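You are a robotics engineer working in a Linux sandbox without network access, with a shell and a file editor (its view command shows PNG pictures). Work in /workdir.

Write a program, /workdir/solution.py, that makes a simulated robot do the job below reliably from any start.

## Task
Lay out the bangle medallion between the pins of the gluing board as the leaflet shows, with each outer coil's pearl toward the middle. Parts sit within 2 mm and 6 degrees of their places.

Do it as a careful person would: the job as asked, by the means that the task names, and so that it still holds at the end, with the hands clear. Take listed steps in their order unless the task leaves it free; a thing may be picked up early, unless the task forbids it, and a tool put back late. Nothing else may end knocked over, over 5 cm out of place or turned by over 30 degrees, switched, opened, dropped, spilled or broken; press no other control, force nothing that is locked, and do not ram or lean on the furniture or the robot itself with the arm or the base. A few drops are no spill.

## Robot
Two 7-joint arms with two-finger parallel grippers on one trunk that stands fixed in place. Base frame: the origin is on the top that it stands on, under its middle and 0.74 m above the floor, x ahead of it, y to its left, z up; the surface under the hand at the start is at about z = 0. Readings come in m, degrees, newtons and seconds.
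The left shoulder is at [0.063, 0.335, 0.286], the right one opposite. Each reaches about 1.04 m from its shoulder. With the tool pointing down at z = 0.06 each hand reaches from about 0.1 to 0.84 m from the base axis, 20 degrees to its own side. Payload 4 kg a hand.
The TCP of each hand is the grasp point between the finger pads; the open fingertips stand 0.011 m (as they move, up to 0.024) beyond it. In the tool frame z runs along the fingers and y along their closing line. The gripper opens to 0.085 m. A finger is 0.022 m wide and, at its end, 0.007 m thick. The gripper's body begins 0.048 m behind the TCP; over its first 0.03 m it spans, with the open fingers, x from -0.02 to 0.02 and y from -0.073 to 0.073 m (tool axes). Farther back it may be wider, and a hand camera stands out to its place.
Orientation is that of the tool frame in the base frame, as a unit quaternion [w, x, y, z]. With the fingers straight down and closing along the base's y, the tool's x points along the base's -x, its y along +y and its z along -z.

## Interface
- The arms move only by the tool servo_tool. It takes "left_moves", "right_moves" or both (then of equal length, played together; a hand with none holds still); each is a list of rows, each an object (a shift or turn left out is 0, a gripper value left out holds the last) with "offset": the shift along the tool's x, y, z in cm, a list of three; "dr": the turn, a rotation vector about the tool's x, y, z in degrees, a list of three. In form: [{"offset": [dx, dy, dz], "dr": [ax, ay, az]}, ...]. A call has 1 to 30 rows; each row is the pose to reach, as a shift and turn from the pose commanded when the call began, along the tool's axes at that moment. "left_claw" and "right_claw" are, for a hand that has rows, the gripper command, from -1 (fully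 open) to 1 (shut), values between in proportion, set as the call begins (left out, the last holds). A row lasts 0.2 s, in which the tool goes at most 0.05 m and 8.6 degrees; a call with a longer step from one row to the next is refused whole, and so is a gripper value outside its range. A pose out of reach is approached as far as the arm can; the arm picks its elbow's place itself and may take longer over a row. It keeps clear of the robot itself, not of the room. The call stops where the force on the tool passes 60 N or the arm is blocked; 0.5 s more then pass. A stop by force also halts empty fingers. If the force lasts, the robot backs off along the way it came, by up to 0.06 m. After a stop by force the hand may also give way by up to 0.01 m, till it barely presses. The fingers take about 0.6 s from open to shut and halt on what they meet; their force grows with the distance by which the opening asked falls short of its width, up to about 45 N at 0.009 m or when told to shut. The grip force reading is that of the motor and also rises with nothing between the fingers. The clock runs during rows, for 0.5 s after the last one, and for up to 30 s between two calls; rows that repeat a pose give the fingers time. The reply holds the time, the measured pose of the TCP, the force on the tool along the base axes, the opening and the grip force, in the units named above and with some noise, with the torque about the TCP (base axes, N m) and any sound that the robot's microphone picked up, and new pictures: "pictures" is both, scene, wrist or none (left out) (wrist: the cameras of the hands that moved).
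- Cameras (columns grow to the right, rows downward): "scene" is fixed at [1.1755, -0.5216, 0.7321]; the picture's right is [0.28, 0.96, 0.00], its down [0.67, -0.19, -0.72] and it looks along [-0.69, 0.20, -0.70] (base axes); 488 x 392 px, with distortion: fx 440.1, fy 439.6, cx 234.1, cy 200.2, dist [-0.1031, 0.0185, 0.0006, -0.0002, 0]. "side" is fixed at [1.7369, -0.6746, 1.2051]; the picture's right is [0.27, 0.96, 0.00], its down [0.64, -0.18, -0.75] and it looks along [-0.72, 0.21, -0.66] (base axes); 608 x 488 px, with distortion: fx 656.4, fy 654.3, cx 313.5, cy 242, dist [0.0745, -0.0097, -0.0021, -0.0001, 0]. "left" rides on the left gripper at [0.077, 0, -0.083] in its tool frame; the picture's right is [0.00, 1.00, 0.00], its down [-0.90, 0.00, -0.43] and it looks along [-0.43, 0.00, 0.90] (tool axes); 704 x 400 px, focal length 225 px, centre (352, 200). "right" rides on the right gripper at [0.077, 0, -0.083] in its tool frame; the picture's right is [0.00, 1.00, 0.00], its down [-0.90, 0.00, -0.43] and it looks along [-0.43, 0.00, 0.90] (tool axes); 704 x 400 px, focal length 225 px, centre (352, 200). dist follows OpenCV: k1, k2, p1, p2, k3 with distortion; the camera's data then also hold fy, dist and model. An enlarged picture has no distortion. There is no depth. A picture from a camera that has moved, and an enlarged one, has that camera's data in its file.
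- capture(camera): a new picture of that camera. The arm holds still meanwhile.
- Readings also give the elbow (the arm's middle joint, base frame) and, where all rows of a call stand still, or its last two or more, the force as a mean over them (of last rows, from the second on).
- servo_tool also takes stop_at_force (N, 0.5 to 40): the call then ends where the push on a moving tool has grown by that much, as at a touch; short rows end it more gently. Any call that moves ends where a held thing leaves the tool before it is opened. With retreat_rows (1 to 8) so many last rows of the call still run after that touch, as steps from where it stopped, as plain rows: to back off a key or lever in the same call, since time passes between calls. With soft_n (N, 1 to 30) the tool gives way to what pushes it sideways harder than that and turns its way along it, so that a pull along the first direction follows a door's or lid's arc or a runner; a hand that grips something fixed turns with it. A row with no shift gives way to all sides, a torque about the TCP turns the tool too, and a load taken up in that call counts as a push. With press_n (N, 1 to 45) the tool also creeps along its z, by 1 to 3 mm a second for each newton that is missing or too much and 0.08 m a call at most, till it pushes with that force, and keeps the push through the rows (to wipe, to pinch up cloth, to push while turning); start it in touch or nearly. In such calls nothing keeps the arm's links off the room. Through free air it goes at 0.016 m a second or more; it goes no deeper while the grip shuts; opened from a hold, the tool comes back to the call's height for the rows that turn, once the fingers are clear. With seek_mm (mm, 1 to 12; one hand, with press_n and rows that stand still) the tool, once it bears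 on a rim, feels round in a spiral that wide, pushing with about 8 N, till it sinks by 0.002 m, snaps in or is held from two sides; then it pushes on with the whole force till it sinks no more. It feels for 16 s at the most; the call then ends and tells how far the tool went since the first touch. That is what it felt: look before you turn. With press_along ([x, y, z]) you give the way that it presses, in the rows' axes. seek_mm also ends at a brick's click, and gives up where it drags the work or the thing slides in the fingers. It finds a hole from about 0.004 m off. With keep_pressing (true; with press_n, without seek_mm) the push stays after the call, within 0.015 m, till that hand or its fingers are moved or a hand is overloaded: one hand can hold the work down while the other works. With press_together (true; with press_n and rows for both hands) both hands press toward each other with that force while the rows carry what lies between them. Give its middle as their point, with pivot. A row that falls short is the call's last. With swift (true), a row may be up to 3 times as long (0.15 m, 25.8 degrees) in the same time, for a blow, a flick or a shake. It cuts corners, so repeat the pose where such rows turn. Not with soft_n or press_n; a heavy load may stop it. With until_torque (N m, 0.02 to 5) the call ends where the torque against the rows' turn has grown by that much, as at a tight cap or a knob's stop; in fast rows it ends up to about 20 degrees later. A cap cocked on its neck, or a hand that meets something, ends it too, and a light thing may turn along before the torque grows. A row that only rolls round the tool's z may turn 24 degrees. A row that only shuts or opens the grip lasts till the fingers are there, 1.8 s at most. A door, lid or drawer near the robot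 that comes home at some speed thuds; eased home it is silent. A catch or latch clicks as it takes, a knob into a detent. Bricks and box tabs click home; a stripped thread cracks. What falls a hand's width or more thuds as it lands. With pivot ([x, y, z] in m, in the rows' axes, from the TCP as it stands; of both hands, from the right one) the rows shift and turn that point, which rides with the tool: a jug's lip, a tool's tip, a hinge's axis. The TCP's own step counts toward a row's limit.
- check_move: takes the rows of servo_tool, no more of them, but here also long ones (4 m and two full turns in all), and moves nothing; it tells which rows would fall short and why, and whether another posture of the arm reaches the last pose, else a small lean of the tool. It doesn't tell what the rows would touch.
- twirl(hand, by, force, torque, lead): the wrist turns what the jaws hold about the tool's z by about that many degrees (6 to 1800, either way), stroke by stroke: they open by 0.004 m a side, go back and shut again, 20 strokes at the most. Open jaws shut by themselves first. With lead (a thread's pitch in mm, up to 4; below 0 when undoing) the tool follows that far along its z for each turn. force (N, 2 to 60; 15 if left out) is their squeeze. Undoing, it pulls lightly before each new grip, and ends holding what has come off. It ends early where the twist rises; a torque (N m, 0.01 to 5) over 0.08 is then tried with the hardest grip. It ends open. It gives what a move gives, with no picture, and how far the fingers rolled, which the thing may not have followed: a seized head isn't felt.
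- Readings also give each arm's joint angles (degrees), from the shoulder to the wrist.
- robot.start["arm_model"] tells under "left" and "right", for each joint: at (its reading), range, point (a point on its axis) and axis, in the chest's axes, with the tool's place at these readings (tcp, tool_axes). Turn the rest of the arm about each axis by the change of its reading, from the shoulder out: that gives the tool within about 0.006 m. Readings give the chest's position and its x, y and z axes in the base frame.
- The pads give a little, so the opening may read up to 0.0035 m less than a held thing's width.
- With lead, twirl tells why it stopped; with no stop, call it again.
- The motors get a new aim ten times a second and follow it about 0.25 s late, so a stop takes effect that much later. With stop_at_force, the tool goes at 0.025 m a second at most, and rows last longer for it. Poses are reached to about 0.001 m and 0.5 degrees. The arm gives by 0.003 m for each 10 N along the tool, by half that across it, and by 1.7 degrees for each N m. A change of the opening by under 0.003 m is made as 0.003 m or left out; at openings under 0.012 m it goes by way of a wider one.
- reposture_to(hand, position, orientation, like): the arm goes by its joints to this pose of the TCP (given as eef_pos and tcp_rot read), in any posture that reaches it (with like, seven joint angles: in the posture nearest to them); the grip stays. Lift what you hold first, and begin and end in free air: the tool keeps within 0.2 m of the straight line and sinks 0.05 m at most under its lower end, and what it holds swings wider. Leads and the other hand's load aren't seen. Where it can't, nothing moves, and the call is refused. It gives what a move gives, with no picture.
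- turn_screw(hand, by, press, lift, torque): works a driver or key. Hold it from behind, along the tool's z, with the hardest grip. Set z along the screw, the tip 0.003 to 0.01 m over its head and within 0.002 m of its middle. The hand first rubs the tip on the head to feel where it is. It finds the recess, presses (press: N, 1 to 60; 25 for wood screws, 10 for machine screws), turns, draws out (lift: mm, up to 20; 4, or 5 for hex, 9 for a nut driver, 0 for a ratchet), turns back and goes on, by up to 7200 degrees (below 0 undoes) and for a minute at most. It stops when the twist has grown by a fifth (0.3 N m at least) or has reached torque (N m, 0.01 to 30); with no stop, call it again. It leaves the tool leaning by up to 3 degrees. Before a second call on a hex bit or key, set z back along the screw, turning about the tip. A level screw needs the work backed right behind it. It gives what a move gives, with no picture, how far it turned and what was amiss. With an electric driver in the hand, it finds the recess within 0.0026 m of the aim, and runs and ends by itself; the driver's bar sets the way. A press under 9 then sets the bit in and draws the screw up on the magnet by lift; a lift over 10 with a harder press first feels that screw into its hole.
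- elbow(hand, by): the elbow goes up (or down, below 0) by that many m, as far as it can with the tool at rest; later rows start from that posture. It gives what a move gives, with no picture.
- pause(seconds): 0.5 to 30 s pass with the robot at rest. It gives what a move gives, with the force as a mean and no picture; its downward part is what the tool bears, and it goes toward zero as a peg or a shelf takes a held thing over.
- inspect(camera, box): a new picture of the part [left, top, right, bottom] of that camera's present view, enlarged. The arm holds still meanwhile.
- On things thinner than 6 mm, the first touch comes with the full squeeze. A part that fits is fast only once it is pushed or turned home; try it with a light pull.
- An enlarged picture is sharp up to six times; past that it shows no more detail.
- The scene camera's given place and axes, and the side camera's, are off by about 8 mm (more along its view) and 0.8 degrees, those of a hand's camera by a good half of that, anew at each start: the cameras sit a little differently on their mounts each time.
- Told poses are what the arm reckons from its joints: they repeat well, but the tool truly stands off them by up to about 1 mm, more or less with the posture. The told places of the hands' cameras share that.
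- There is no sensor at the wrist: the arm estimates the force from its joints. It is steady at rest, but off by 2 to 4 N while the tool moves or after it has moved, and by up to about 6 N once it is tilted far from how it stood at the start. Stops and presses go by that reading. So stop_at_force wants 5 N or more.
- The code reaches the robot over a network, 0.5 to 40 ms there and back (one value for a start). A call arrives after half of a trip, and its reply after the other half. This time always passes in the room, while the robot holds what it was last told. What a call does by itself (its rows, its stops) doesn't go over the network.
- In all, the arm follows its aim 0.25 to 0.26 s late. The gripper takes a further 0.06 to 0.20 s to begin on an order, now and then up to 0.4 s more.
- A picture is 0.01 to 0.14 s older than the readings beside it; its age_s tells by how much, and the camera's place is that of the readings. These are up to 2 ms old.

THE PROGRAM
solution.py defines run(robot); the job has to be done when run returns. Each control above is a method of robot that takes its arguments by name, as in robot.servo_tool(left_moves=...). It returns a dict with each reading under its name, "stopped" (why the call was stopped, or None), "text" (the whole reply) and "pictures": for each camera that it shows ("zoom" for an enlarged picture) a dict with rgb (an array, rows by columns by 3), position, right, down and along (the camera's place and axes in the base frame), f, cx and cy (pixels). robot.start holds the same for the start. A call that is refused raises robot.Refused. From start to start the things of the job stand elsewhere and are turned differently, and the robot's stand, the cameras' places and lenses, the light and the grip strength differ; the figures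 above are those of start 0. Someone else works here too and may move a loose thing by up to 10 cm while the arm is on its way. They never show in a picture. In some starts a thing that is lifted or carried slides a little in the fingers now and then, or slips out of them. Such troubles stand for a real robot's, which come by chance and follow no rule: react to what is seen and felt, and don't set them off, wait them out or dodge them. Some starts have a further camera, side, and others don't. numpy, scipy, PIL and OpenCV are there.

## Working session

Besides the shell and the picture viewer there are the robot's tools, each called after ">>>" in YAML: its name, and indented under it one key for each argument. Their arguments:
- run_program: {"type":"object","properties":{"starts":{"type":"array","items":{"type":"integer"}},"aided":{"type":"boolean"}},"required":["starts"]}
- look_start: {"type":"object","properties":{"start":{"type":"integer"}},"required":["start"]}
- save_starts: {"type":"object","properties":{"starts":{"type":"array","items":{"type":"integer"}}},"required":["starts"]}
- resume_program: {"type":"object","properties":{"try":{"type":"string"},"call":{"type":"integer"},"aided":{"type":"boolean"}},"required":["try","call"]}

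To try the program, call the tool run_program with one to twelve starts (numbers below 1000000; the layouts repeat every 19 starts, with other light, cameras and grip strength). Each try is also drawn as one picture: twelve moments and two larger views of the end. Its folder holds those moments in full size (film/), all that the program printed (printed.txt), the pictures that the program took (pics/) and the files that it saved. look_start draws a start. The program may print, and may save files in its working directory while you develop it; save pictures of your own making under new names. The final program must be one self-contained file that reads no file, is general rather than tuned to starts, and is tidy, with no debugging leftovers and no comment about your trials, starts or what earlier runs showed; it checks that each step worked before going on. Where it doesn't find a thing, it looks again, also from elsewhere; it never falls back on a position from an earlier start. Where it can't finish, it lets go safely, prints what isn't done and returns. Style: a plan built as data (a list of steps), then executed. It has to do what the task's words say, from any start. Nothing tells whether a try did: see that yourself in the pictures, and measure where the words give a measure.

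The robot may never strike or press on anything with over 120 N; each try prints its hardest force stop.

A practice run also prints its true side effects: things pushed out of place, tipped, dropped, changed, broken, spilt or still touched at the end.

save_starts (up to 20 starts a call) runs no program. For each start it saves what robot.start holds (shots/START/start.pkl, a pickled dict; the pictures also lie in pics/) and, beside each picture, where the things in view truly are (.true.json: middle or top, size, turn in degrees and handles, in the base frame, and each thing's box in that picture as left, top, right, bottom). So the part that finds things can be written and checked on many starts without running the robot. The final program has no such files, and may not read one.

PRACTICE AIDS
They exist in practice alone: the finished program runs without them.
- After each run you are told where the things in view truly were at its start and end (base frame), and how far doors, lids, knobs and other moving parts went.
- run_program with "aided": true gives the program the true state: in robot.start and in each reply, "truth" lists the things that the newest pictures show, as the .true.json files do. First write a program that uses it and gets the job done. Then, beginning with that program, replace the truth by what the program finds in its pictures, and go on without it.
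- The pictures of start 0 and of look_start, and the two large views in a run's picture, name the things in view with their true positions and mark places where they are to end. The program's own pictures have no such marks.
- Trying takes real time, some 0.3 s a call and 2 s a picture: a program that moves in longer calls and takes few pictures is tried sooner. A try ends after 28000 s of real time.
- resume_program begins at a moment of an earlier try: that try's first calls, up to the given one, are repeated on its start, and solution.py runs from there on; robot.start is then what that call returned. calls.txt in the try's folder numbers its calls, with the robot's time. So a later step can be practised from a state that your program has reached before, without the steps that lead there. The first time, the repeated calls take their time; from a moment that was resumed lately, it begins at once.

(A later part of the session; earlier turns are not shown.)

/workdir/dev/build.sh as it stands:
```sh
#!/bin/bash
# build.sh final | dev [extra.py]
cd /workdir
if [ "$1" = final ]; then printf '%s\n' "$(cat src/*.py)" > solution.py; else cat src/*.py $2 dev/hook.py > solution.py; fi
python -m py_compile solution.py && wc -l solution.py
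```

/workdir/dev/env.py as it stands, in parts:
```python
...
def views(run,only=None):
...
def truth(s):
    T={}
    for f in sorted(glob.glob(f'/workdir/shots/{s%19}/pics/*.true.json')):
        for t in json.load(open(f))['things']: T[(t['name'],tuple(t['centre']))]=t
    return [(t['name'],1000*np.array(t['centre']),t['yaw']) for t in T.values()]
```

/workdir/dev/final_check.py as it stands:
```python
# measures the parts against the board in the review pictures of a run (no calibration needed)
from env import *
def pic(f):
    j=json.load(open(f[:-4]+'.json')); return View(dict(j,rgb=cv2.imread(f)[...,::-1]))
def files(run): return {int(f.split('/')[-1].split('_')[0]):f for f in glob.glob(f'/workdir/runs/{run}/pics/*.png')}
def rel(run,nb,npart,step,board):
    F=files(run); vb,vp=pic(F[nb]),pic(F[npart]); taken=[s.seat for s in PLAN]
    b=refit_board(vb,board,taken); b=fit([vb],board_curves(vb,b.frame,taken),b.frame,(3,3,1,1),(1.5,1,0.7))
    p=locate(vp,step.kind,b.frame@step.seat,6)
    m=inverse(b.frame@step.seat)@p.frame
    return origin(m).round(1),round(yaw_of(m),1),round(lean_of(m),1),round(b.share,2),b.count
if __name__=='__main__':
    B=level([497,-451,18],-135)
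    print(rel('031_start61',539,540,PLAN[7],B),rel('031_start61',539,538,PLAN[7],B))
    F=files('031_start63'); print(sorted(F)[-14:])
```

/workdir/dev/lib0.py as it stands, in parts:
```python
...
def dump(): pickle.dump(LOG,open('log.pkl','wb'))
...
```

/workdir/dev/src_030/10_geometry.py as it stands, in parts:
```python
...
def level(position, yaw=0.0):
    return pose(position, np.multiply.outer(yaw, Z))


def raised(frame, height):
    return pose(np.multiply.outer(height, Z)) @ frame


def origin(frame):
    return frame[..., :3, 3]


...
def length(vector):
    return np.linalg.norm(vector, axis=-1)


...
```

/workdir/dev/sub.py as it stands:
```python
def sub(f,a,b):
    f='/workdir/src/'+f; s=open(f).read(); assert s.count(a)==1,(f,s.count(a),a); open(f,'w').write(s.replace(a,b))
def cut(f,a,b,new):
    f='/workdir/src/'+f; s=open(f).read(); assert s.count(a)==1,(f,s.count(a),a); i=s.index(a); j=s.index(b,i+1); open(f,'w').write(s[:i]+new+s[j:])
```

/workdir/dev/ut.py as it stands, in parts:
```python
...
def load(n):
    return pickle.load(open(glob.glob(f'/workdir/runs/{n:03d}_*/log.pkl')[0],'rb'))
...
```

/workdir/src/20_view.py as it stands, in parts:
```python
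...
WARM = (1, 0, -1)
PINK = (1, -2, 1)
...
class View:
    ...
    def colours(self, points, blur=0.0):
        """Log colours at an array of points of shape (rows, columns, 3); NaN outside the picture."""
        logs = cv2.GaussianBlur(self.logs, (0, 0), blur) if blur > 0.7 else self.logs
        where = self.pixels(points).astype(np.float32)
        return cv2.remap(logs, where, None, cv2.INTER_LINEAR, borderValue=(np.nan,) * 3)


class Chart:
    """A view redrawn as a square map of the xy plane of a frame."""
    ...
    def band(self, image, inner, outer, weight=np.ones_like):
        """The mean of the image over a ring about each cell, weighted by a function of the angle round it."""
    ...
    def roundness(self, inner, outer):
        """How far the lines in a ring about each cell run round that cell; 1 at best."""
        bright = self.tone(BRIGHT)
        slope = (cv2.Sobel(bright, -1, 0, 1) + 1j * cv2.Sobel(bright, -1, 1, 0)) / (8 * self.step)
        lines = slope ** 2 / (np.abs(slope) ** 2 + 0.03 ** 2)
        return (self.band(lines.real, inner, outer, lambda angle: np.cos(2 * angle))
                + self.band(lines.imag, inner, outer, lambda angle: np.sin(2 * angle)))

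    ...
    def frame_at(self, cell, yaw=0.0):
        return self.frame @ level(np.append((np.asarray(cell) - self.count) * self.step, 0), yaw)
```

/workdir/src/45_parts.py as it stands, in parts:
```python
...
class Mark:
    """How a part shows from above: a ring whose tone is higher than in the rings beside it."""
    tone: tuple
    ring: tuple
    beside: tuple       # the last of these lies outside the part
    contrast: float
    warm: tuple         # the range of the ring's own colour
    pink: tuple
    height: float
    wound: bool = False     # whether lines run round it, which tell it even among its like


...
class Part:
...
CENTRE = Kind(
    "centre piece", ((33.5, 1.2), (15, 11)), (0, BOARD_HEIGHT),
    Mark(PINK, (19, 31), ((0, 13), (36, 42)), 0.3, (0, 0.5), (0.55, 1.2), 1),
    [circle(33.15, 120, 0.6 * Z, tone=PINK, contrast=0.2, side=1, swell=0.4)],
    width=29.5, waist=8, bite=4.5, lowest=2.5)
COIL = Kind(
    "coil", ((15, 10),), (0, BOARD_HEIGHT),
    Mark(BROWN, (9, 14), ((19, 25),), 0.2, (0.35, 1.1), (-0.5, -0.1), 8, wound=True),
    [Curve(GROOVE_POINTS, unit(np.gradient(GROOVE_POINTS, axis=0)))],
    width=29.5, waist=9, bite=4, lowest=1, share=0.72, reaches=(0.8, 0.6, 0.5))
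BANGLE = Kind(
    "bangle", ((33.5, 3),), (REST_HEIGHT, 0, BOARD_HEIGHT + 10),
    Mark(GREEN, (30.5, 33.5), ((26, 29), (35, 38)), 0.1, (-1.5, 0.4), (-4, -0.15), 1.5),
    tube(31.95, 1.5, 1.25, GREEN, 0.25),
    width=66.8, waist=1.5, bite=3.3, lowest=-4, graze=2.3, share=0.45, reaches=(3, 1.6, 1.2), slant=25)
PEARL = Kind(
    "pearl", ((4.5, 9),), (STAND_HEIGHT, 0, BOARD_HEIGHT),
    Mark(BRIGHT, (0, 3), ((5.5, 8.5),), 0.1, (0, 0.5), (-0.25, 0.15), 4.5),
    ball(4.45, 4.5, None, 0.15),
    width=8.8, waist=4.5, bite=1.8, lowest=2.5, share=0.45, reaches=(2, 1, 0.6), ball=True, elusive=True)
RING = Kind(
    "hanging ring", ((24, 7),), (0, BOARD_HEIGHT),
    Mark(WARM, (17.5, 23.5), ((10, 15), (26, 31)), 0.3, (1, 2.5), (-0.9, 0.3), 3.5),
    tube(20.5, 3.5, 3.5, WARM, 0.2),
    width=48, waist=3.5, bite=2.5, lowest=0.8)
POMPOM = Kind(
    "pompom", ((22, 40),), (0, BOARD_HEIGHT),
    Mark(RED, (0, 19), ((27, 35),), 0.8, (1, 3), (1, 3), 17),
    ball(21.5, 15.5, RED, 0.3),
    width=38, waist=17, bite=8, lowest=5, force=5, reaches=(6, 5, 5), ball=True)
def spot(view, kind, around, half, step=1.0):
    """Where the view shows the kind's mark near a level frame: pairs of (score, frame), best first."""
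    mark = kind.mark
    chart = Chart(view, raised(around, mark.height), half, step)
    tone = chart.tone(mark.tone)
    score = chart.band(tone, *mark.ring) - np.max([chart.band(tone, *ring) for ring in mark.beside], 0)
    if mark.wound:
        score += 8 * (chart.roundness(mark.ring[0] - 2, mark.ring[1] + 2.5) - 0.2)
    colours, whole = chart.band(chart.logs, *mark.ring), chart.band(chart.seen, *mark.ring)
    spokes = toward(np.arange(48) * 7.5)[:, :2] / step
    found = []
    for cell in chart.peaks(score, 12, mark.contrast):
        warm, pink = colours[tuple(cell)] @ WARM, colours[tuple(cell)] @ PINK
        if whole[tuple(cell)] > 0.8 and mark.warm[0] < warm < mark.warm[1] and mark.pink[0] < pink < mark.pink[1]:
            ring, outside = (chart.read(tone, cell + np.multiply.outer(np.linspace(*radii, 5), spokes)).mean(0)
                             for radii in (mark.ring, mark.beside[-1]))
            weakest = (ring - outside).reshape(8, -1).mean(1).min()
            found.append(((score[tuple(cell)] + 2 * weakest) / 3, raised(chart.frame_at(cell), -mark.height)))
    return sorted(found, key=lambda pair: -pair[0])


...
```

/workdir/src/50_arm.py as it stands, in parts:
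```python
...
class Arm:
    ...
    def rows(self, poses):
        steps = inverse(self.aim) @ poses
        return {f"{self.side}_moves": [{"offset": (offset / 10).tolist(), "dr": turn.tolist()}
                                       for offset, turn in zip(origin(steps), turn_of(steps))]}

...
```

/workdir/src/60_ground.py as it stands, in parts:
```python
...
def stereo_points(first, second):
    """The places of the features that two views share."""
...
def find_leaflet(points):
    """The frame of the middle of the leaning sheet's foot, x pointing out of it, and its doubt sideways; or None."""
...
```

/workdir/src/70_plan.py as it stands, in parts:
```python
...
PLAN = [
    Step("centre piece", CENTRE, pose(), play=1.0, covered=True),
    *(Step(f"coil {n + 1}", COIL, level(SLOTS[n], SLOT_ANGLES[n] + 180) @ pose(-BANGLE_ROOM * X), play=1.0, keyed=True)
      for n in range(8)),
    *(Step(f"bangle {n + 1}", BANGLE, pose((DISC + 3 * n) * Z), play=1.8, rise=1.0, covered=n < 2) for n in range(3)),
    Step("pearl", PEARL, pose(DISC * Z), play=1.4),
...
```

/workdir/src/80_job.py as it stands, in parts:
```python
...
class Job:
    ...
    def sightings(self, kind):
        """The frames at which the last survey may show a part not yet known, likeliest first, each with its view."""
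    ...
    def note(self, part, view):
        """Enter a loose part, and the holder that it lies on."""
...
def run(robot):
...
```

View /workdir/dev/a.png

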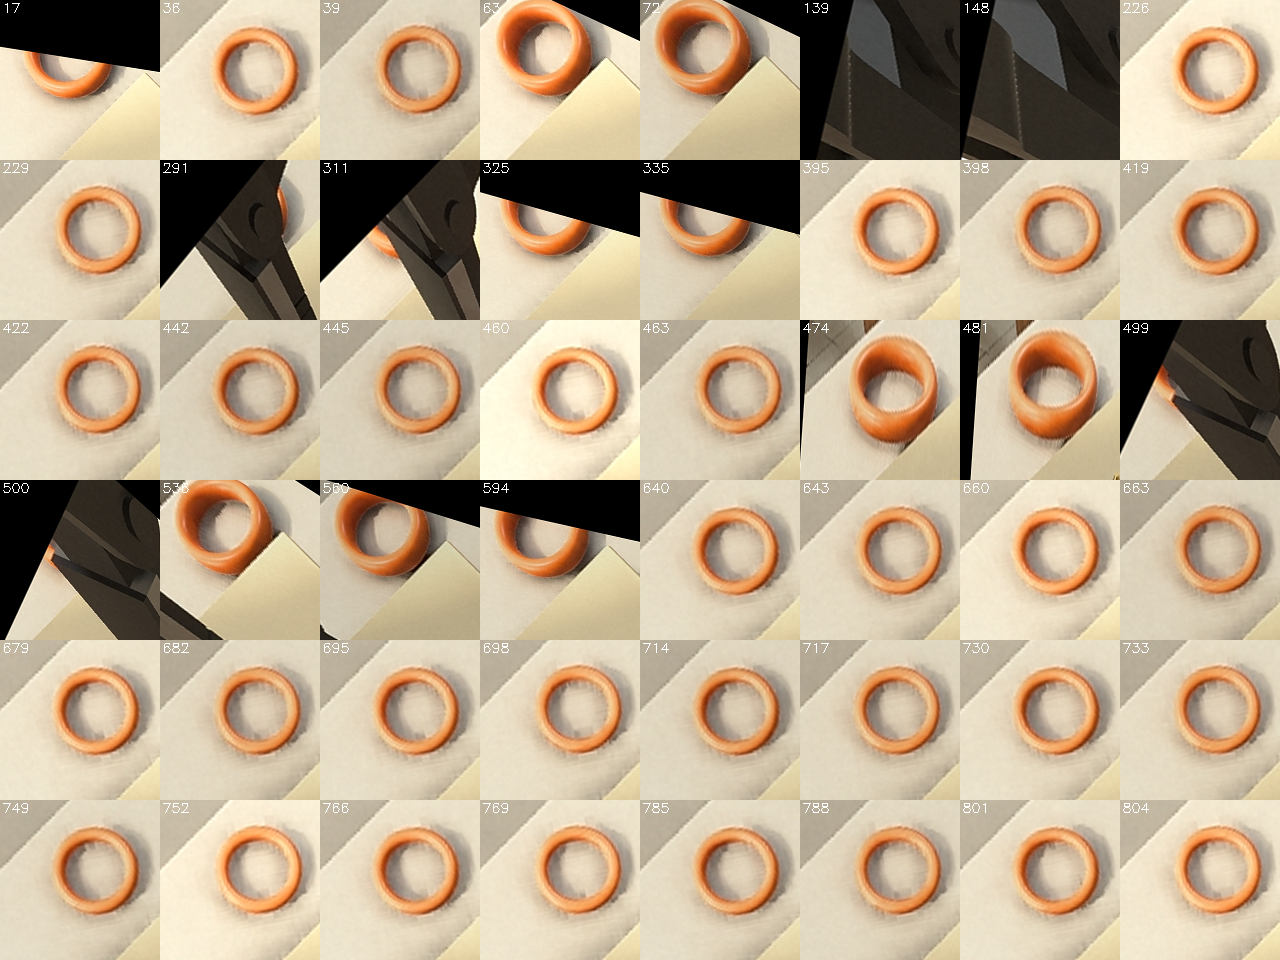

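```bash
cd /workdir/dev; cat > t71.py <<'EOF'
from env import *
from final_check import pic,files
F=files('035_start81')
for n in (36,39,460,640,752):
    v=pic(F[n]); c=Chart(v,level([446,595,3.5]),45,1.0)
    out=[]
    for ring in ((17.5,23.5),(10,15),(26,31)):
        b=c.band(c.logs,*ring)[45,45]; out.append((np.exp(b).round()-10,round(float(b@WARM),2),round(float(b@PINK),2)))
    print(n,out)
    print([ (round(s,2),origin(f).round()) for s,f in spot(v,RING,level([522,425,0]),450,1.25)][:3])
EOF
python3 t71.py; ls ../runs/*/views.pkl | wc -l; ls ../runs/*/views.pkl | cut -d/ -f3 | tr '\n' ' '
```

```text
36 [(array([212., 151.,  98.], dtype=float32), 0.72, -0.07), (array([205., 170., 138.], dtype=float32), 0.38, -0.02), (array([221., 192., 158.], dtype=float32), 0.32, -0.05)]
[]
39 [(array([199., 151., 105.], dtype=float32), 0.59, -0.07), (array([198., 162., 128.], dtype=float32), 0.41, -0.03), (array([210., 179., 144.], dtype=float32), 0.36, -0.05)]
[]
460 [(array([222., 162., 107.], dtype=float32), 0.68, -0.09), (array([219., 185., 150.], dtype=float32), 0.36, -0.03), (array([234., 206., 171.], dtype=float32), 0.3, -0.06)]
[]
640 [(array([201., 143.,  92.], dtype=float32), 0.72, -0.08), (array([191., 157., 127.], dtype=float32), 0.38, -0.02), (array([208., 180., 149.], dtype=float32), 0.32, -0.05)]
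[]
752 [(array([221., 169., 119.], dtype=float32), 0.58, -0.07), (array([220., 180., 143.], dtype=float32), 0.41, -0.03), (array([233., 199., 160.], dtype=float32), 0.35, -0.06)]
[]
90
010_start0 010_start10 010_start3 010_start5 010_start6 010_start9 011_start1 012_start1 013_start1 014_start1 014_start5 015_start0 015_start6 015_start8 015_start9 016_start0 016_start10 016_start14 016_start18 016_start3 016_start9 018_start0 018_start10 018_start21 018_start23 018_start26 018_start3 018_start30 018_start31 018_start32 018_start34 018_start35 018_start36 020_start11 020_start12 020_start13 020_start15 020_start16 020_start2 020_start24 020_start27 020_start36 020_start37 020_start4 020_start7 021_start0 021_start17 021_start20 021_start22 021_start3 021_start5 021_start6 021_start9 022_start22 023_start22 024_start22 025_start22 026_start22 027_start22 028_start22 029_start0 029_start22 029_start41 029_start43 029_start46 029_start48 029_start52 029_start56 030_start39 030_start40 030_start42 030_start44 030_start45 030_start47 030_start49 030_start50 030_start51 030_start52 030_start53 030_start54 032_start39 033_start39 034_start0 034_start2 034_start47 034_start52 034_start61 034_start62 034_start63 034_start65 
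```

```bash
cd /workdir/dev; cat > t72.py <<'EOF'
from env import *
from multiprocessing import Pool
NAMES={'pink centre piece':CENTRE,'pearl coil':COIL,'thin bangle':BANGLE,'loose pearl':PEARL,'hanging ring':RING,'tight pompom':POMPOM}
def job(run):
    s=int(run.split('start')[1]); E=pickle.load(open(f'/workdir/runs/{run}/views.pkl','rb'))
    idx=[n for n,e in enumerate(E) if e['tag']=='survey' and e['centre'] is not None][:4]
    if not idx or idx[0]>12: return []
    V=[v for v in views(run,lambda n,e:n in idx) if v]; out=[]
    for name,c,_ in truth(s):
        k=NAMES.get(name)
        if not k: continue
        m=k.mark; rows=[]
        for v in V:
            ch=Chart(v,level([c[0],c[1],k.levels[0]+m.height]),60,1.25)
            tone=ch.tone(m.tone); sc=ch.band(tone,*m.ring)-np.max([ch.band(tone,*r) for r in m.beside],0)
            if m.wound: sc+=8*(ch.roundness(m.ring[0]-2,m.ring[1]+2.5)-.2)
            n=ch.count; w=sc[n-4:n+5,n-4:n+5]; i,j=np.unravel_index(w.argmax(),w.shape); i+=n-4; j+=n-4
            if ch.band(ch.seen,*m.ring)[i,j]<.8: continue
            col=ch.band(ch.logs,*m.ring)[i,j]; rows.append((sc[i,j],col@WARM,col@PINK))
        if rows: out.append((k.name,run,*max(rows)))
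    return out
runs=sorted(r.split('/')[-2] for r in glob.glob('/workdir/runs/*/views.pkl')); seen={}
for r in runs:
    if int(r[:3]) not in (11,12,13,22,23,24,25,26,27,28,32,33): seen[r.split('start')[1]]=r
with Pool(2) as p: R=sum(p.map(job,seen.values()),[])
pickle.dump(R,open('marks.pkl','wb'))
for k in NAMES.values():
    A=[r for r in R if r[0]==k.name]; a=np.array([r[2:] for r in A]); ok=a[:,0]>k.mark.contrast
    print(k.name,len(a),'contrast',k.mark.contrast,np.sort(a[:,0])[:8])
    a=a[ok]
    print('   warm',k.mark.warm,np.sort(a[:,1])[:5],np.sort(a[:,1])[-5:]); print('   pink',k.mark.pink,np.sort(a[:,2])[:5],np.sort(a[:,2])[-5:])
EOF
time python3 t72.py
```

```text
pics 0 views 427
pics 0 views 203
centre piece 54 contrast 0.3 [0.48 0.48 0.49 0.49 0.5  0.51 0.51 0.51]
   warm (0, 0.5) [0.16 0.18 0.18 0.18 0.19] [0.24 0.24 0.24 0.24 0.26]
   pink (0.55, 1.2) [0.64 0.65 0.66 0.69 0.7 ] [0.81 0.81 0.82 0.83 0.83]
coil 432 contrast 0.2 [0.9  1.04 1.07 1.08 1.13 1.19 1.2  1.24]
   warm (0.35, 1.1) [0.34 0.36 0.36 0.36 0.37] [0.75 0.75 0.76 0.79 0.79]
   pink (-0.5, -0.1) [-0.31 -0.3  -0.29 -0.29 -0.28] [-0.12 -0.12 -0.12 -0.12 -0.1 ]
bangle 162 contrast 0.1 [0.16 0.19 0.19 0.2  0.2  0.2  0.21 0.21]
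   warm (-1.5, 0.4) [0.08 0.08 0.08 0.09 0.09] [0.21 0.21 0.21 0.23 0.24]
   pink (-4, -0.15) [-0.74 -0.73 -0.73 -0.7  -0.7 ] [-0.34 -0.34 -0.32 -0.29 -0.28]
pearl 38 contrast 0.1 [0.36 0.4  0.56 0.6  0.6  0.61 0.63 0.67]
   warm (0, 0.5) [0.12 0.13 0.14 0.14 0.15] [0.2  0.2  0.21 0.21 0.21]
   pink (-0.25, 0.15) [-0.12 -0.12 -0.11 -0.11 -0.11] [-0.08 -0.08 -0.07 -0.07 -0.07]
hanging ring 54 contrast 0.3 [0.74 0.81 0.9  0.9  0.92 0.92 0.97 1.  ]
   warm (1, 2.5) [1.01 1.07 1.09 1.11 1.15] [1.39 1.39 1.39 1.51 1.51]
   pink (-0.9, 0.3) [-0.27 -0.27 -0.27 -0.24 -0.23] [-0.08 -0.08 -0.07 -0.06 -0.05]
pompom 54 contrast 0.8 [1.7  1.71 1.72 1.72 1.73 1.73 1.74 1.75]
   warm (1, 3) [1.8  1.81 1.81 1.82 1.82] [2.05 2.06 2.07 2.07 2.1 ]
   pink (1, 3) [1.65 1.66 1.66 1.67 1.67] [1.8  1.81 1.82 1.85 1.88]
real	0m11.310s
user	0m20.599s
sys	0m0.599s
```

```bash
cd /workdir/dev; cat > e.py <<'EOF'
from sub import *
sub('45_parts.py','''        warm, pink = colours[tuple(cell)] @ WARM, colours[tuple(cell)] @ PINK
        if whole[tuple(cell)] > 0.8 and mark.warm[0] < warm < mark.warm[1] and mark.pink[0] < pink < mark.pink[1]:
''','''        tints = np.array([WARM, PINK]) @ colours[tuple(cell)]
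        oddness = np.abs(tints - np.clip(tints, *np.transpose([mark.warm, mark.pink]))) @ (1, 2)
        if whole[tuple(cell)] > 0.8 and oddness < 0.45:
''')
sub('45_parts.py','''            found.append(((score[tuple(cell)] + 2 * weakest) / 3, raised(chart.frame_at(cell), -mark.height)))
''','''            merit = (score[tuple(cell)] + 2 * weakest) / 3 - 1.5 * oddness
            found.append((merit, raised(chart.frame_at(cell), -mark.height)))
''')
sub('45_parts.py',"warm: tuple         # the range of the ring's own colour","warm: tuple         # the usual range of the ring's own colour; sunlight or shade may take it beyond")
EOF
python3 e.py; cat > t73.py <<'EOF'
from env import *
from multiprocessing import Pool
from final_check import pic,files
NAMES={'pink centre piece':CENTRE,'pearl coil':COIL,'thin bangle':BANGLE,'loose pearl':PEARL,'hanging ring':RING,'tight pompom':POMPOM}
class A: pass
def job(run):
    s=int(run.split('start')[1]); E=pickle.load(open(f'/workdir/runs/{run}/views.pkl','rb'))
    idx=[n for n,e in enumerate(E) if e['tag']=='survey' and e['centre'] is not None][:4]
    if not idx or idx[0]>12: return []
    V=[v for v in views(run,lambda n,e:n in idx) if v]; out=[]
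    j=Job(None); j.board=V[0].e['board']; j.arm=A(); j.arm.shoulder=np.array([63,335*(1 if V[0].e['side']=='left' else -1),286.]); j.views=V
    W=[v for v in views(run,lambda n,e:n+1 in idx) if v]
    P=np.vstack([stereo_points(*W[:2]),stereo_points(*W[2:])]); j.leaflet=find_leaflet(P[length(P[:,:2]-origin(j.board)[:2])<550])
    T=truth(s)
    for name,k in NAMES.items():
        C=[c for n,c,_ in T if n==name]; need=sum(st.kind is k for st in PLAN); t=time.time()
        S=list(islice(j.sightings(k),need+8))
        hit=[bool(C) and min(length(c[:2]-origin(f)[:2]) for c in C)<12 for f,_ in S]
        out.append((k.name,run,len(C),sum(hit[:need]),sum(hit),len(S),time.time()-t))
        for f,v in S[:need]: j.note(Part(k,f),v)
    return out
runs=sorted(r.split('/')[-2] for r in glob.glob('/workdir/runs/*/views.pkl')); seen={}
for r in runs:
    if int(r[:3])>=15 and int(r[:3]) not in (22,23,24,25,26,27,28,32,33): seen[r.split('start')[1]]=r
with Pool(2) as p: R=sum(p.map(job,seen.values()),[])
for k in NAMES.values():
    B=[r for r in R if r[0]==k.name]; a=np.array([r[2:] for r in B])
    print(k.name,'true/top/any/listed/cpu',a.sum(0).round(),[(r[1],r[2:5]) for r in B if r[3]<r[2]])
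EOF
time python3 t73.py; cp ../src/45_parts.py /tmp/new45.py; sed -i 's/oddness < 0.45/oddness < 1e-9/' ../src/45_parts.py; python3 t73.py; cp /tmp/new45.py ../src/45_parts.py; python3 t71.py
```

```text
< truncated: earlier output is in /tmp/bash_jobs.1000/556c5a06c668/stdout >
), np.int64(8))), ('018_start30', (8, np.int64(6), np.int64(8))), ('018_start31', (8, np.int64(6), np.int64(8))), ('018_start32', (8, np.int64(6), np.int64(8))), ('018_start34', (8, np.int64(6), np.int64(8))), ('018_start35', (8, np.int64(6), np.int64(8))), ('020_start36', (8, np.int64(6), np.int64(8))), ('020_start11', (8, np.int64(6), np.int64(8))), ('020_start12', (8, np.int64(6), np.int64(8))), ('020_start13', (8, np.int64(6), np.int64(8))), ('020_start15', (8, np.int64(6), np.int64(8))), ('020_start16', (8, np.int64(6), np.int64(8))), ('034_start2', (8, np.int64(7), np.int64(8))), ('020_start24', (8, np.int64(6), np.int64(8))), ('020_start27', (8, np.int64(6), np.int64(8))), ('020_start37', (8, np.int64(6), np.int64(8))), ('020_start4', (8, np.int64(6), np.int64(8))), ('020_start7', (8, np.int64(6), np.int64(8))), ('021_start17', (8, np.int64(6), np.int64(8))), ('021_start20', (8, np.int64(6), np.int64(8))), ('029_start22', (8, np.int64(6), np.int64(8))), ('021_start5', (8, np.int64(6), np.int64(8))), ('029_start41', (8, np.int64(6), np.int64(8))), ('029_start43', (8, np.int64(6), np.int64(8))), ('029_start46', (8, np.int64(6), np.int64(8))), ('029_start48', (8, np.int64(6), np.int64(8))), ('034_start52', (8, np.int64(6), np.int64(8))), ('029_start56', (8, np.int64(6), np.int64(8))), ('030_start39', (8, np.int64(6), np.int64(8))), ('030_start40', (8, np.int64(6), np.int64(8))), ('030_start42', (8, np.int64(6), np.int64(8))), ('030_start44', (8, np.int64(6), np.int64(8))), ('030_start45', (8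, np.int64(6), np.int64(8))), ('034_start47', (8, np.int64(6), np.int64(8))), ('030_start49', (8, np.int64(6), np.int64(8))), ('030_start50', (8, np.int64(6), np.int64(8))), ('030_start51', (8, np.int64(6), np.int64(8))), ('030_start53', (8, np.int64(6), np.int64(8))), ('030_start54', (8, np.int64(7), np.int64(8))), ('034_start61', (8, np.int64(6), np.int64(8))), ('034_start62', (8, np.int64(6), np.int64(8))), ('034_start63', (8, np.int64(6), np.int64(8))), ('034_start65', (8, np.int64(6), np.int64(8)))]
bangle true/top/any/listed/cpu [159. 159. 159. 159. 197.] []
pearl true/top/any/listed/cpu [ 38.   2.   4. 477. 122.] [('034_start0', (1, np.int64(0), np.int64(0))), ('021_start9', (1, np.int64(0), np.int64(0))), ('016_start14', (1, np.int64(0), np.int64(0))), ('016_start18', (1, np.int64(0), np.int64(0))), ('021_start3', (1, np.int64(0), np.int64(0))), ('018_start21', (1, np.int64(0), np.int64(0))), ('018_start26', (1, np.int64(0), np.int64(0))), ('018_start30', (1, np.int64(0), np.int64(0))), ('018_start31', (1, np.int64(0), np.int64(0))), ('018_start32', (1, np.int64(0), np.int64(0))), ('018_start34', (1, np.int64(0), np.int64(0))), ('018_start35', (1, np.int64(0), np.int64(0))), ('020_start36', (1, np.int64(0), np.int64(1))), ('020_start11', (1, np.int64(0), np.int64(0))), ('020_start12', (1, np.int64(0), np.int64(0))), ('020_start13', (1, np.int64(0), np.int64(0))), ('020_start15', (1, np.int64(0), np.int64(0))), ('020_start16', (1, np.int64(0), np.int64(0))), ('020_start24', (1, np.int64(0), np.int64(0))), ('020_start37', (1, np.int64(0), np.int64(0))), ('020_start7', (1, np.int64(0), np.int64(0))), ('021_start17', (1, np.int64(0), np.int64(1))), ('029_start22', (1, np.int64(0), np.int64(0))), ('021_start5', (1, np.int64(0), np.int64(0))), ('029_start41', (1, np.int64(0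), np.int64(0))), ('029_start43', (1, np.int64(0), np.int64(0))), ('034_start52', (1, np.int64(0), np.int64(0))), ('029_start56', (1, np.int64(0), np.int64(0))), ('030_start40', (1, np.int64(0), np.int64(0))), ('030_start45', (1, np.int64(0), np.int64(0))), ('034_start47', (1, np.int64(0), np.int64(0))), ('030_start49', (1, np.int64(0), np.int64(0))), ('030_start50', (1, np.int64(0), np.int64(0))), ('030_start51', (1, np.int64(0), np.int64(0))), ('030_start53', (1, np.int64(0), np.int64(0))), ('034_start62', (1, np.int64(0), np.int64(0)))]
hanging ring true/top/any/listed/cpu [ 53.  53.  53.  55. 139.] []
pompom true/top/any/listed/cpu [ 53.  53.  53.  53. 126.] []
Still running in the background as job /tmp/bash_jobs.1000/556c5a06c668 (pid 11113).
real	7m44.808s
user	14m43.817s
sys	0m26.510s
```

```bash
grep -a 'true/top' /tmp/bash_jobs.1000/556c5a06c668/stdout | sed 's/np.int64//g' | cut -c1-330; tail -10 /tmp/bash_jobs.1000/556c5a06c668/stdout | cut -c1-200; grep -n oddness /workdir/src/45_parts.py
```

```text
centre piece true/top/any/listed/cpu [ 53.  53.  53.  58. 138.] []
coil true/top/any/listed/cpu [424. 320. 424. 848. 146.] [('034_start0', (8, (6), (8))), ('021_start6', (8, (6), (8))), ('015_start8', (8, (6), (8))), ('021_start9', (8, (6), (8))), ('018_start10', (8, (5), (8))), ('016_start14', (8, (6), (8))), ('016_start18', (8, (6), (8))), ('021_start3', (8, (6), (8))), ('018_start21', (8, (6
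bangle true/top/any/listed/cpu [159. 159. 159. 159. 197.] []
pearl true/top/any/listed/cpu [ 38.   2.   4. 477. 122.] [('034_start0', (1, (0), (0))), ('021_start9', (1, (0), (0))), ('016_start14', (1, (0), (0))), ('016_start18', (1, (0), (0))), ('021_start3', (1, (0), (0))), ('018_start21', (1, (0), (0))), ('018_start26', (1, (0), (0))), ('018_start30', (1, (0), (0))), ('018_start31', (1,
hanging ring true/top/any/listed/cpu [ 53.  53.  53.  55. 139.] []
pompom true/top/any/listed/cpu [ 53.  53.  53.  53. 126.] []
centre piece true/top/any/listed/cpu [ 53.  53.  53.  53. 142.] []
coil true/top/any/listed/cpu [424. 422. 424. 710. 144.] [('018_start10', (8, (7), (8))), ('029_start56', (8, (7), (8)))]
bangle true/top/any/listed/cpu [159. 159. 159. 159. 191.] []
pearl true/top/any/listed/cpu [ 38.  38.  38. 477. 133.] []
hanging ring true/top/any/listed/cpu [ 53.  52.  52.  52. 139.] [('030_start39', (1, 0, 0))]
pompom true/top/any/listed/cpu [ 53.  53.  53.  53. 124.] []
36 [(array([212., 151.,  98.], dtype=float32), 0.72, -0.07), (array([205., 170., 138.], dtype=float32), 0.38, -0.02), (array([221., 192., 158.], dtype=float32), 0.32, -0.05)]
[(np.float64(0.47), array([448., 600.,   0.]))]
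39 [(array([199., 151., 105.], dtype=float32), 0.59, -0.07), (array([198., 162., 128.], dtype=float32), 0.41, -0.03), (array([210., 179., 144.], dtype=float32), 0.36, -0.05)]
[(np.float64(0.35), array([451., 600.,   0.]))]
460 [(array([222., 162., 107.], dtype=float32), 0.68, -0.09), (array([219., 185., 150.], dtype=float32), 0.36, -0.03), (array([234., 206., 171.], dtype=float32), 0.3, -0.06)]
[(np.float64(0.34), array([448., 600.,   0.]))]
640 [(array([201., 143.,  92.], dtype=float32), 0.72, -0.08), (array([191., 157., 127.], dtype=float32), 0.38, -0.02), (array([208., 180., 149.], dtype=float32), 0.32, -0.05)]
[(np.float64(0.51), array([450., 600.,   0.]))]
752 [(array([221., 169., 119.], dtype=float32), 0.58, -0.07), (array([220., 180., 143.], dtype=float32), 0.41, -0.03), (array([233., 199., 160.], dtype=float32), 0.35, -0.06)]
[(np.float64(0.32), array([451., 600.,   0.]))]
122:        oddness = np.abs(tints - np.clip(tints, *np.transpose([mark.warm, mark.pink]))) @ (1, 2)
123:        if whole[tuple(cell)] > 0.8 and oddness < 0.45:
127:            merit = (score[tuple(cell)] + 2 * weakest) / 3 - 1.5 * oddness
```

```bash
cd /workdir/dev; cat > e.py <<'EOF'
from sub import *
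sub('45_parts.py','/ 3 - 1.5 * oddness','/ 3 - 5 * (oddness > 0) - oddness')
sub('45_parts.py','0.2, (0.35, 1.1), (-0.5, -0.1), 8','0.2, (0.3, 1.1), (-0.5, -0.09), 8')
sub('45_parts.py','(26, 31)), 0.3, (1, 2.5)','(26, 31)), 0.2, (0.8, 2.5)')
sub('45_parts.py','(36, 42)), 0.3, (0, 0.5), (0.55, 1.2)','(36, 42)), 0.2, (0, 0.5), (0.5, 1.2)')
sub('45_parts.py','pairs of (score, frame), best first."""','pairs of (score, frame), odd colours last."""')
EOF
python3 e.py; sed -i 's/(r\[1\],r\[2:5\])/(r[1],*map(int,r[2:5]))/; s/for r in B if r\[3\]<r\[2\]\])/for r in B if r[3]<r[2]][:8])/' t73.py; time timeout 570 python3 t73.py
```

```text
centre piece true/top/any/listed/cpu [ 53.  53.  53.  78. 142.] []
coil true/top/any/listed/cpu [424. 422. 424. 848. 150.] [('018_start10', 8, 7, 8), ('029_start56', 8, 7, 8)]
bangle true/top/any/listed/cpu [159. 159. 159. 159. 195.] []
pearl true/top/any/listed/cpu [ 38.  38.  38. 477. 133.] []
hanging ring true/top/any/listed/cpu [ 53.  53.  53.  85. 139.] []
pompom true/top/any/listed/cpu [ 53.  53.  53.  53. 122.] []
real	7m48.673s
user	14m57.933s
sys	0m22.411s
```

```bash
cd /workdir; dev/build.sh dev; cat dev/tr.sh
```

```text
1620 solution.py
#!/bin/bash
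# tr.sh run: short trace
grep -v -E '^  view .*(survey|calibrate|seek_board|check_board)|refit|recovered|made out|^    held' /workdir/runs/$1/trace.txt | sed -E 's/ q \[[^]]*\]//; s/ +/ /g; s/\[ /[/g; s/ \]/]/g; s/locate [a-z ]* at/ L/; s/share //; s/TRUTH/T/; s/\. / /g; s/\.\]/]/g; s/look_down_at/down/; s/check_hold/hold/; s/ wr[0-9]+//' | cut -c1-${W:-170}
```

>>> run_program:
  starts: [81,82,76,79]
  aided: true

```text
start 81: the program ran to its end; ended at 609 s after 586 calls; force stops 0; side effects: none; picture: runs/036_start81/film.png
truly, at the start (base frame, m): pink centre piece middle [0.302, 0.409, 0.006], turned -66.0 degrees; pearl coil middle [0.509, 0.624, 0.005], turned 48.0 degrees; pearl coil middle [0.589, 0.66, 0.005], turned -70.0 degrees; pearl coil middle [0.537, 0.574, 0.005], turned -34.0 degrees; pearl coil middle [0.622, 0.613, 0.005], turned 44.0 degrees; pearl coil middle [0.605, 0.519, 0.005], turned 162.0 degrees; pearl coil middle [0.744, 0.447, 0.005], turned -34.0 degrees; pearl coil middle [0.663, 0.323, 0.005], turned -156.0 degrees; pearl coil middle [0.709, 0.505, 0.005], turned 130.0 degrees; thin bangle middle [0.287, 0.283, 0.018], turned -132.0 degrees; thin bangle middle [0.359, 0.217, 0.018], turned -132.0 degrees; thin bangle middle [0.431, 0.151, 0.018], turned -132.0 degrees; loose pearl middle [0.432, 0.317, 0.017], turned -129.0 degrees; hanging ring middle [0.439, 0.595, 0.004], turned -53.0 degrees; tight pompom middle [0.537, 0.211, 0.017], turned -80.0 degrees; bangle rest middle [0.359, 0.217, 0.008], turned -132.0 degrees
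truly, at the end (base frame, m): pink centre piece middle [0.521, 0.426, 0.024], turned -68.0 degrees; pearl coil middle [0.521, 0.475, 0.023], turned 90.0 degrees; pearl coil middle [0.522, 0.377, 0.023], turned -89.0 degrees; pearl coil middle [0.557, 0.46, 0.023], turned 46.0 degrees; pearl coil middle [0.487, 0.46, 0.023], turned 138.0 degrees; pearl coil middle [0.571, 0.426, 0.023], turned 3.0 degrees; pearl coil middle [0.487, 0.391, 0.023], turned -135.0 degrees; pearl coil middle [0.557, 0.39, 0.023], turned -45.0 degrees; pearl coil middle [0.474, 0.426, 0.024], turned 179.0 degrees; thin bangle middle [0.523, 0.425, 0.024], turned -102.0 degrees; thin bangle middle [0.523, 0.425, 0.021], turned -101.0 degrees; thin bangle middle [0.523, 0.426, 0.027], turned -93.0 degrees; loose pearl middle [0.522, 0.426, 0.024], turned -122.0 degrees; hanging ring middle [0.585, 0.363, 0.022], turned -90.0 degrees; tight pompom middle [0.462, 0.486, 0.035], turned -52.0 degrees; gluing board middle [0.522, 0.426, 0.016], turned -135.0 degrees
coil 8: it doesn't lie on its seat yet.
bangle 1: it doesn't lie on its seat yet.
pearl: it doesn't lie on its seat yet.
pearl: it doesn't lie on its seat yet.
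pompom: it doesn't lie on its seat yet.
The medallion is laid out.
real 391 s, 209 pictures

start 82: the program ran to its end; ended at 658 s after 629 calls; force stops 0; side effects: none; picture: runs/036_start82/film.png
truly, at the start (base frame, m): pink centre piece middle [0.438, -0.384, 0.006], turned 126.0 degrees; pearl coil middle [0.708, -0.509, 0.005], turned -61.0 degrees; pearl coil middle [0.798, -0.505, 0.005], turned -178.0 degrees; pearl coil middle [0.66, -0.56, 0.005], turned -130.0 degrees; pearl coil middle [0.723, -0.575, 0.005], turned -53.0 degrees; pearl coil middle [0.607, -0.605, 0.005], turned 103.0 degrees; pearl coil middle [0.652, -0.655, 0.005], turned -117.0 degrees; pearl coil middle [0.449, -0.65, 0.005], turned 157.0 degrees; pearl coil middle [0.667, -0.713, 0.005], turned 32.0 degrees; thin bangle middle [0.404, -0.232, 0.018], turned 141.0 degrees; thin bangle middle [0.342, -0.308, 0.018], turned 141.0 degrees; thin bangle middle [0.28, -0.384, 0.018], turned 141.0 degrees; hanging ring middle [0.309, -0.479, 0.004], turned -16.0 degrees; tight pompom middle [0.517, -0.689, 0.017], turned 109.0 degrees; gluing board middle [0.532, -0.486, 0.016], turned 135.0 degrees; medallion leaflet middle [0.247, -0.657, 0.133], turned 139.0 degrees
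truly, at the end (base frame, m): pink centre piece middle [0.531, -0.486, 0.024], turned 118.0 degrees; pearl coil middle [0.581, -0.487, 0.023], turned 2.0 degrees; pearl coil middle [0.497, -0.451, 0.023], turned 134.0 degrees; pearl coil middle [0.567, -0.521, 0.023], turned -48.0 degrees; pearl coil middle [0.567, -0.452, 0.023], turned 48.0 degrees; pearl coil middle [0.532, -0.536, 0.023], turned -90.0 degrees; pearl coil middle [0.531, -0.437, 0.023], turned 92.0 degrees; pearl coil middle [0.497, -0.521, 0.023], turned -135.0 degrees; pearl coil middle [0.482, -0.486, 0.023], turned -180.0 degrees; thin bangle middle [0.532, -0.486, 0.027], turned 103.0 degrees; thin bangle middle [0.532, -0.487, 0.021], turned 119.0 degrees; thin bangle middle [0.531, -0.487, 0.024], turned 132.0 degrees; loose pearl middle [0.531, -0.486, 0.024], turned 145.0 degrees; hanging ring middle [0.469, -0.549, 0.022], turned 29.0 degrees; tight pompom middle [0.591, -0.425, 0.035], turned 154.0 degrees; gluing board middle [0.531, -0.486, 0.016], turned 135.0 degrees
coil 1: it is no longer where it was.
coil 5: it doesn't lie on its seat yet.
coil 5: it doesn't lie on its seat yet.
bangle 1: it doesn't lie on its seat yet.
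pearl: the arm stopped short (stopped in row 7 (right hand): the held thing left the tool; the commanded pose is now the measured one).
pearl: it doesn't lie on its seat yet.
pompom: it doesn't lie on its seat yet.
The medallion is laid out.
real 415 s, 225 pictures

start 76: the program ran to its end; ended at 563 s after 564 calls; force stops 0; side effects: none; picture: runs/036_start76/film.png
truly, at the start (base frame, m): pink centre piece middle [0.549, -0.249, 0.006], turned -138.0 degrees; pearl coil middle [0.689, -0.446, 0.005], turned -61.0 degrees; pearl coil middle [0.734, -0.521, 0.005], turned 164.0 degrees; pearl coil middle [0.627, -0.505, 0.005], turned -111.0 degrees; pearl coil middle [0.676, -0.568, 0.005], turned -42.0 degrees; pearl coil middle [0.57, -0.546, 0.005], turned 76.0 degrees; pearl coil middle [0.6, -0.595, 0.005], turned -76.0 degrees; pearl coil middle [0.532, -0.61, 0.005], turned 139.0 degrees; pearl coil middle [0.667, -0.643, 0.005], turned 58.0 degrees; thin bangle middle [0.416, -0.162, 0.018], turned 138.0 degrees; thin bangle middle [0.35, -0.234, 0.018], turned 138.0 degrees; thin bangle middle [0.284, -0.306, 0.018], turned 138.0 degrees; loose pearl middle [0.464, -0.318, 0.017], turned 162.0 degrees; hanging ring middle [0.372, -0.367, 0.004], turned 129.0 degrees; tight pompom middle [0.156, -0.417, 0.017], turned -93.0 degrees; medallion leaflet middle [0.321, -0.633, 0.133], turned 134.0 degrees
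truly, at the end (base frame, m): pink centre piece middle [0.497, -0.45, 0.024], turned -161.0 degrees; pearl coil middle [0.545, -0.451, 0.023], turned 1.0 degrees; pearl coil middle [0.462, -0.416, 0.023], turned 135.0 degrees; pearl coil middle [0.53, -0.485, 0.023], turned -44.0 degrees; pearl coil middle [0.495, -0.402, 0.024], turned 90.0 degrees; pearl coil middle [0.461, -0.486, 0.023], turned -136.0 degrees; pearl coil middle [0.531, -0.416, 0.024], turned 48.0 degrees; pearl coil middle [0.496, -0.5, 0.023], turned -90.0 degrees; pearl coil middle [0.446, -0.451, 0.023], turned 180.0 degrees; thin bangle middle [0.496, -0.452, 0.027], turned 100.0 degrees; thin bangle middle [0.496, -0.452, 0.024], turned 100.0 degrees; thin bangle middle [0.496, -0.452, 0.021], turned 107.0 degrees; loose pearl middle [0.496, -0.452, 0.024], turned 147.0 degrees; hanging ring middle [0.433, -0.514, 0.022], turned 106.0 degrees; tight pompom middle [0.557, -0.39, 0.035], turned -42.0 degrees; gluing board middle [0.496, -0.451, 0.016], turned 135.0 degrees
coil 1: it doesn't lie on its seat yet.
bangle 1: it doesn't lie on its seat yet.
The medallion is laid out.
real 351 s, 190 pictures

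start 79: the program ran to its end; ended at 594 s after 610 calls; force stops 0; side effects: none; picture: runs/036_start79/film.png
truly, at the start (base frame, m): pink centre piece middle [0.46, -0.265, 0.006], turned 142.0 degrees; pearl coil middle [0.683, -0.399, 0.005], turned -59.0 degrees; pearl coil middle [0.717, -0.478, 0.005], turned -163.0 degrees; pearl coil middle [0.608, -0.502, 0.005], turned -153.0 degrees; pearl coil middle [0.651, -0.467, 0.005], turned -60.0 degrees; pearl coil middle [0.571, -0.575, 0.005], turned 91.0 degrees; pearl coil middle [0.683, -0.597, 0.005], turned -111.0 degrees; pearl coil middle [0.528, -0.621, 0.005], turned 153.0 degrees; pearl coil middle [0.658, -0.654, 0.005], turned 32.0 degrees; thin bangle middle [0.384, -0.176, 0.018], turned 135.0 degrees; thin bangle middle [0.315, -0.246, 0.018], turned 135.0 degrees; thin bangle middle [0.246, -0.315, 0.018], turned 135.0 degrees; loose pearl middle [0.413, -0.347, 0.017], turned 132.0 degrees; hanging ring middle [0.341, -0.418, 0.004], turned 139.0 degrees; tight pompom middle [0.581, -0.293, 0.017], turned -172.0 degrees; medallion leaflet middle [0.291, -0.598, 0.133], turned 133.0 degrees
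truly, at the end (base frame, m): pink centre piece middle [0.497, -0.45, 0.024], turned 119.0 degrees; pearl coil middle [0.546, -0.451, 0.023], turned -1.0 degrees; pearl coil middle [0.532, -0.417, 0.023], turned 44.0 degrees; pearl coil middle [0.496, -0.5, 0.023], turned -89.0 degrees; pearl coil middle [0.531, -0.486, 0.023], turned -43.0 degrees; pearl coil middle [0.461, -0.486, 0.023], turned -136.0 degrees; pearl coil middle [0.461, -0.416, 0.023], turned 136.0 degrees; pearl coil middle [0.497, -0.402, 0.024], turned 91.0 degrees; pearl coil middle [0.447, -0.452, 0.023], turned -180.0 degrees; thin bangle middle [0.497, -0.451, 0.027], turned 97.0 degrees; thin bangle middle [0.496, -0.451, 0.021], turned 99.0 degrees; thin bangle middle [0.497, -0.451, 0.024], turned 89.0 degrees; loose pearl middle [0.497, -0.452, 0.024], turned 124.0 degrees; hanging ring middle [0.434, -0.514, 0.022], turned 123.0 degrees; tight pompom middle [0.557, -0.39, 0.035], turned 174.0 degrees; gluing board middle [0.496, -0.451, 0.016], turned 135.0 degrees
coil 1: it doesn't lie on its seat yet.
coil 4: it doesn't lie on its seat yet.
bangle 1: it doesn't lie on its seat yet.
bangle 2: it doesn't lie on its seat yet.
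pompom: it doesn't lie on its seat yet.
pompom: it doesn't lie on its seat yet.
The medallion is laid out.
real 374 s, 210 pictures
```

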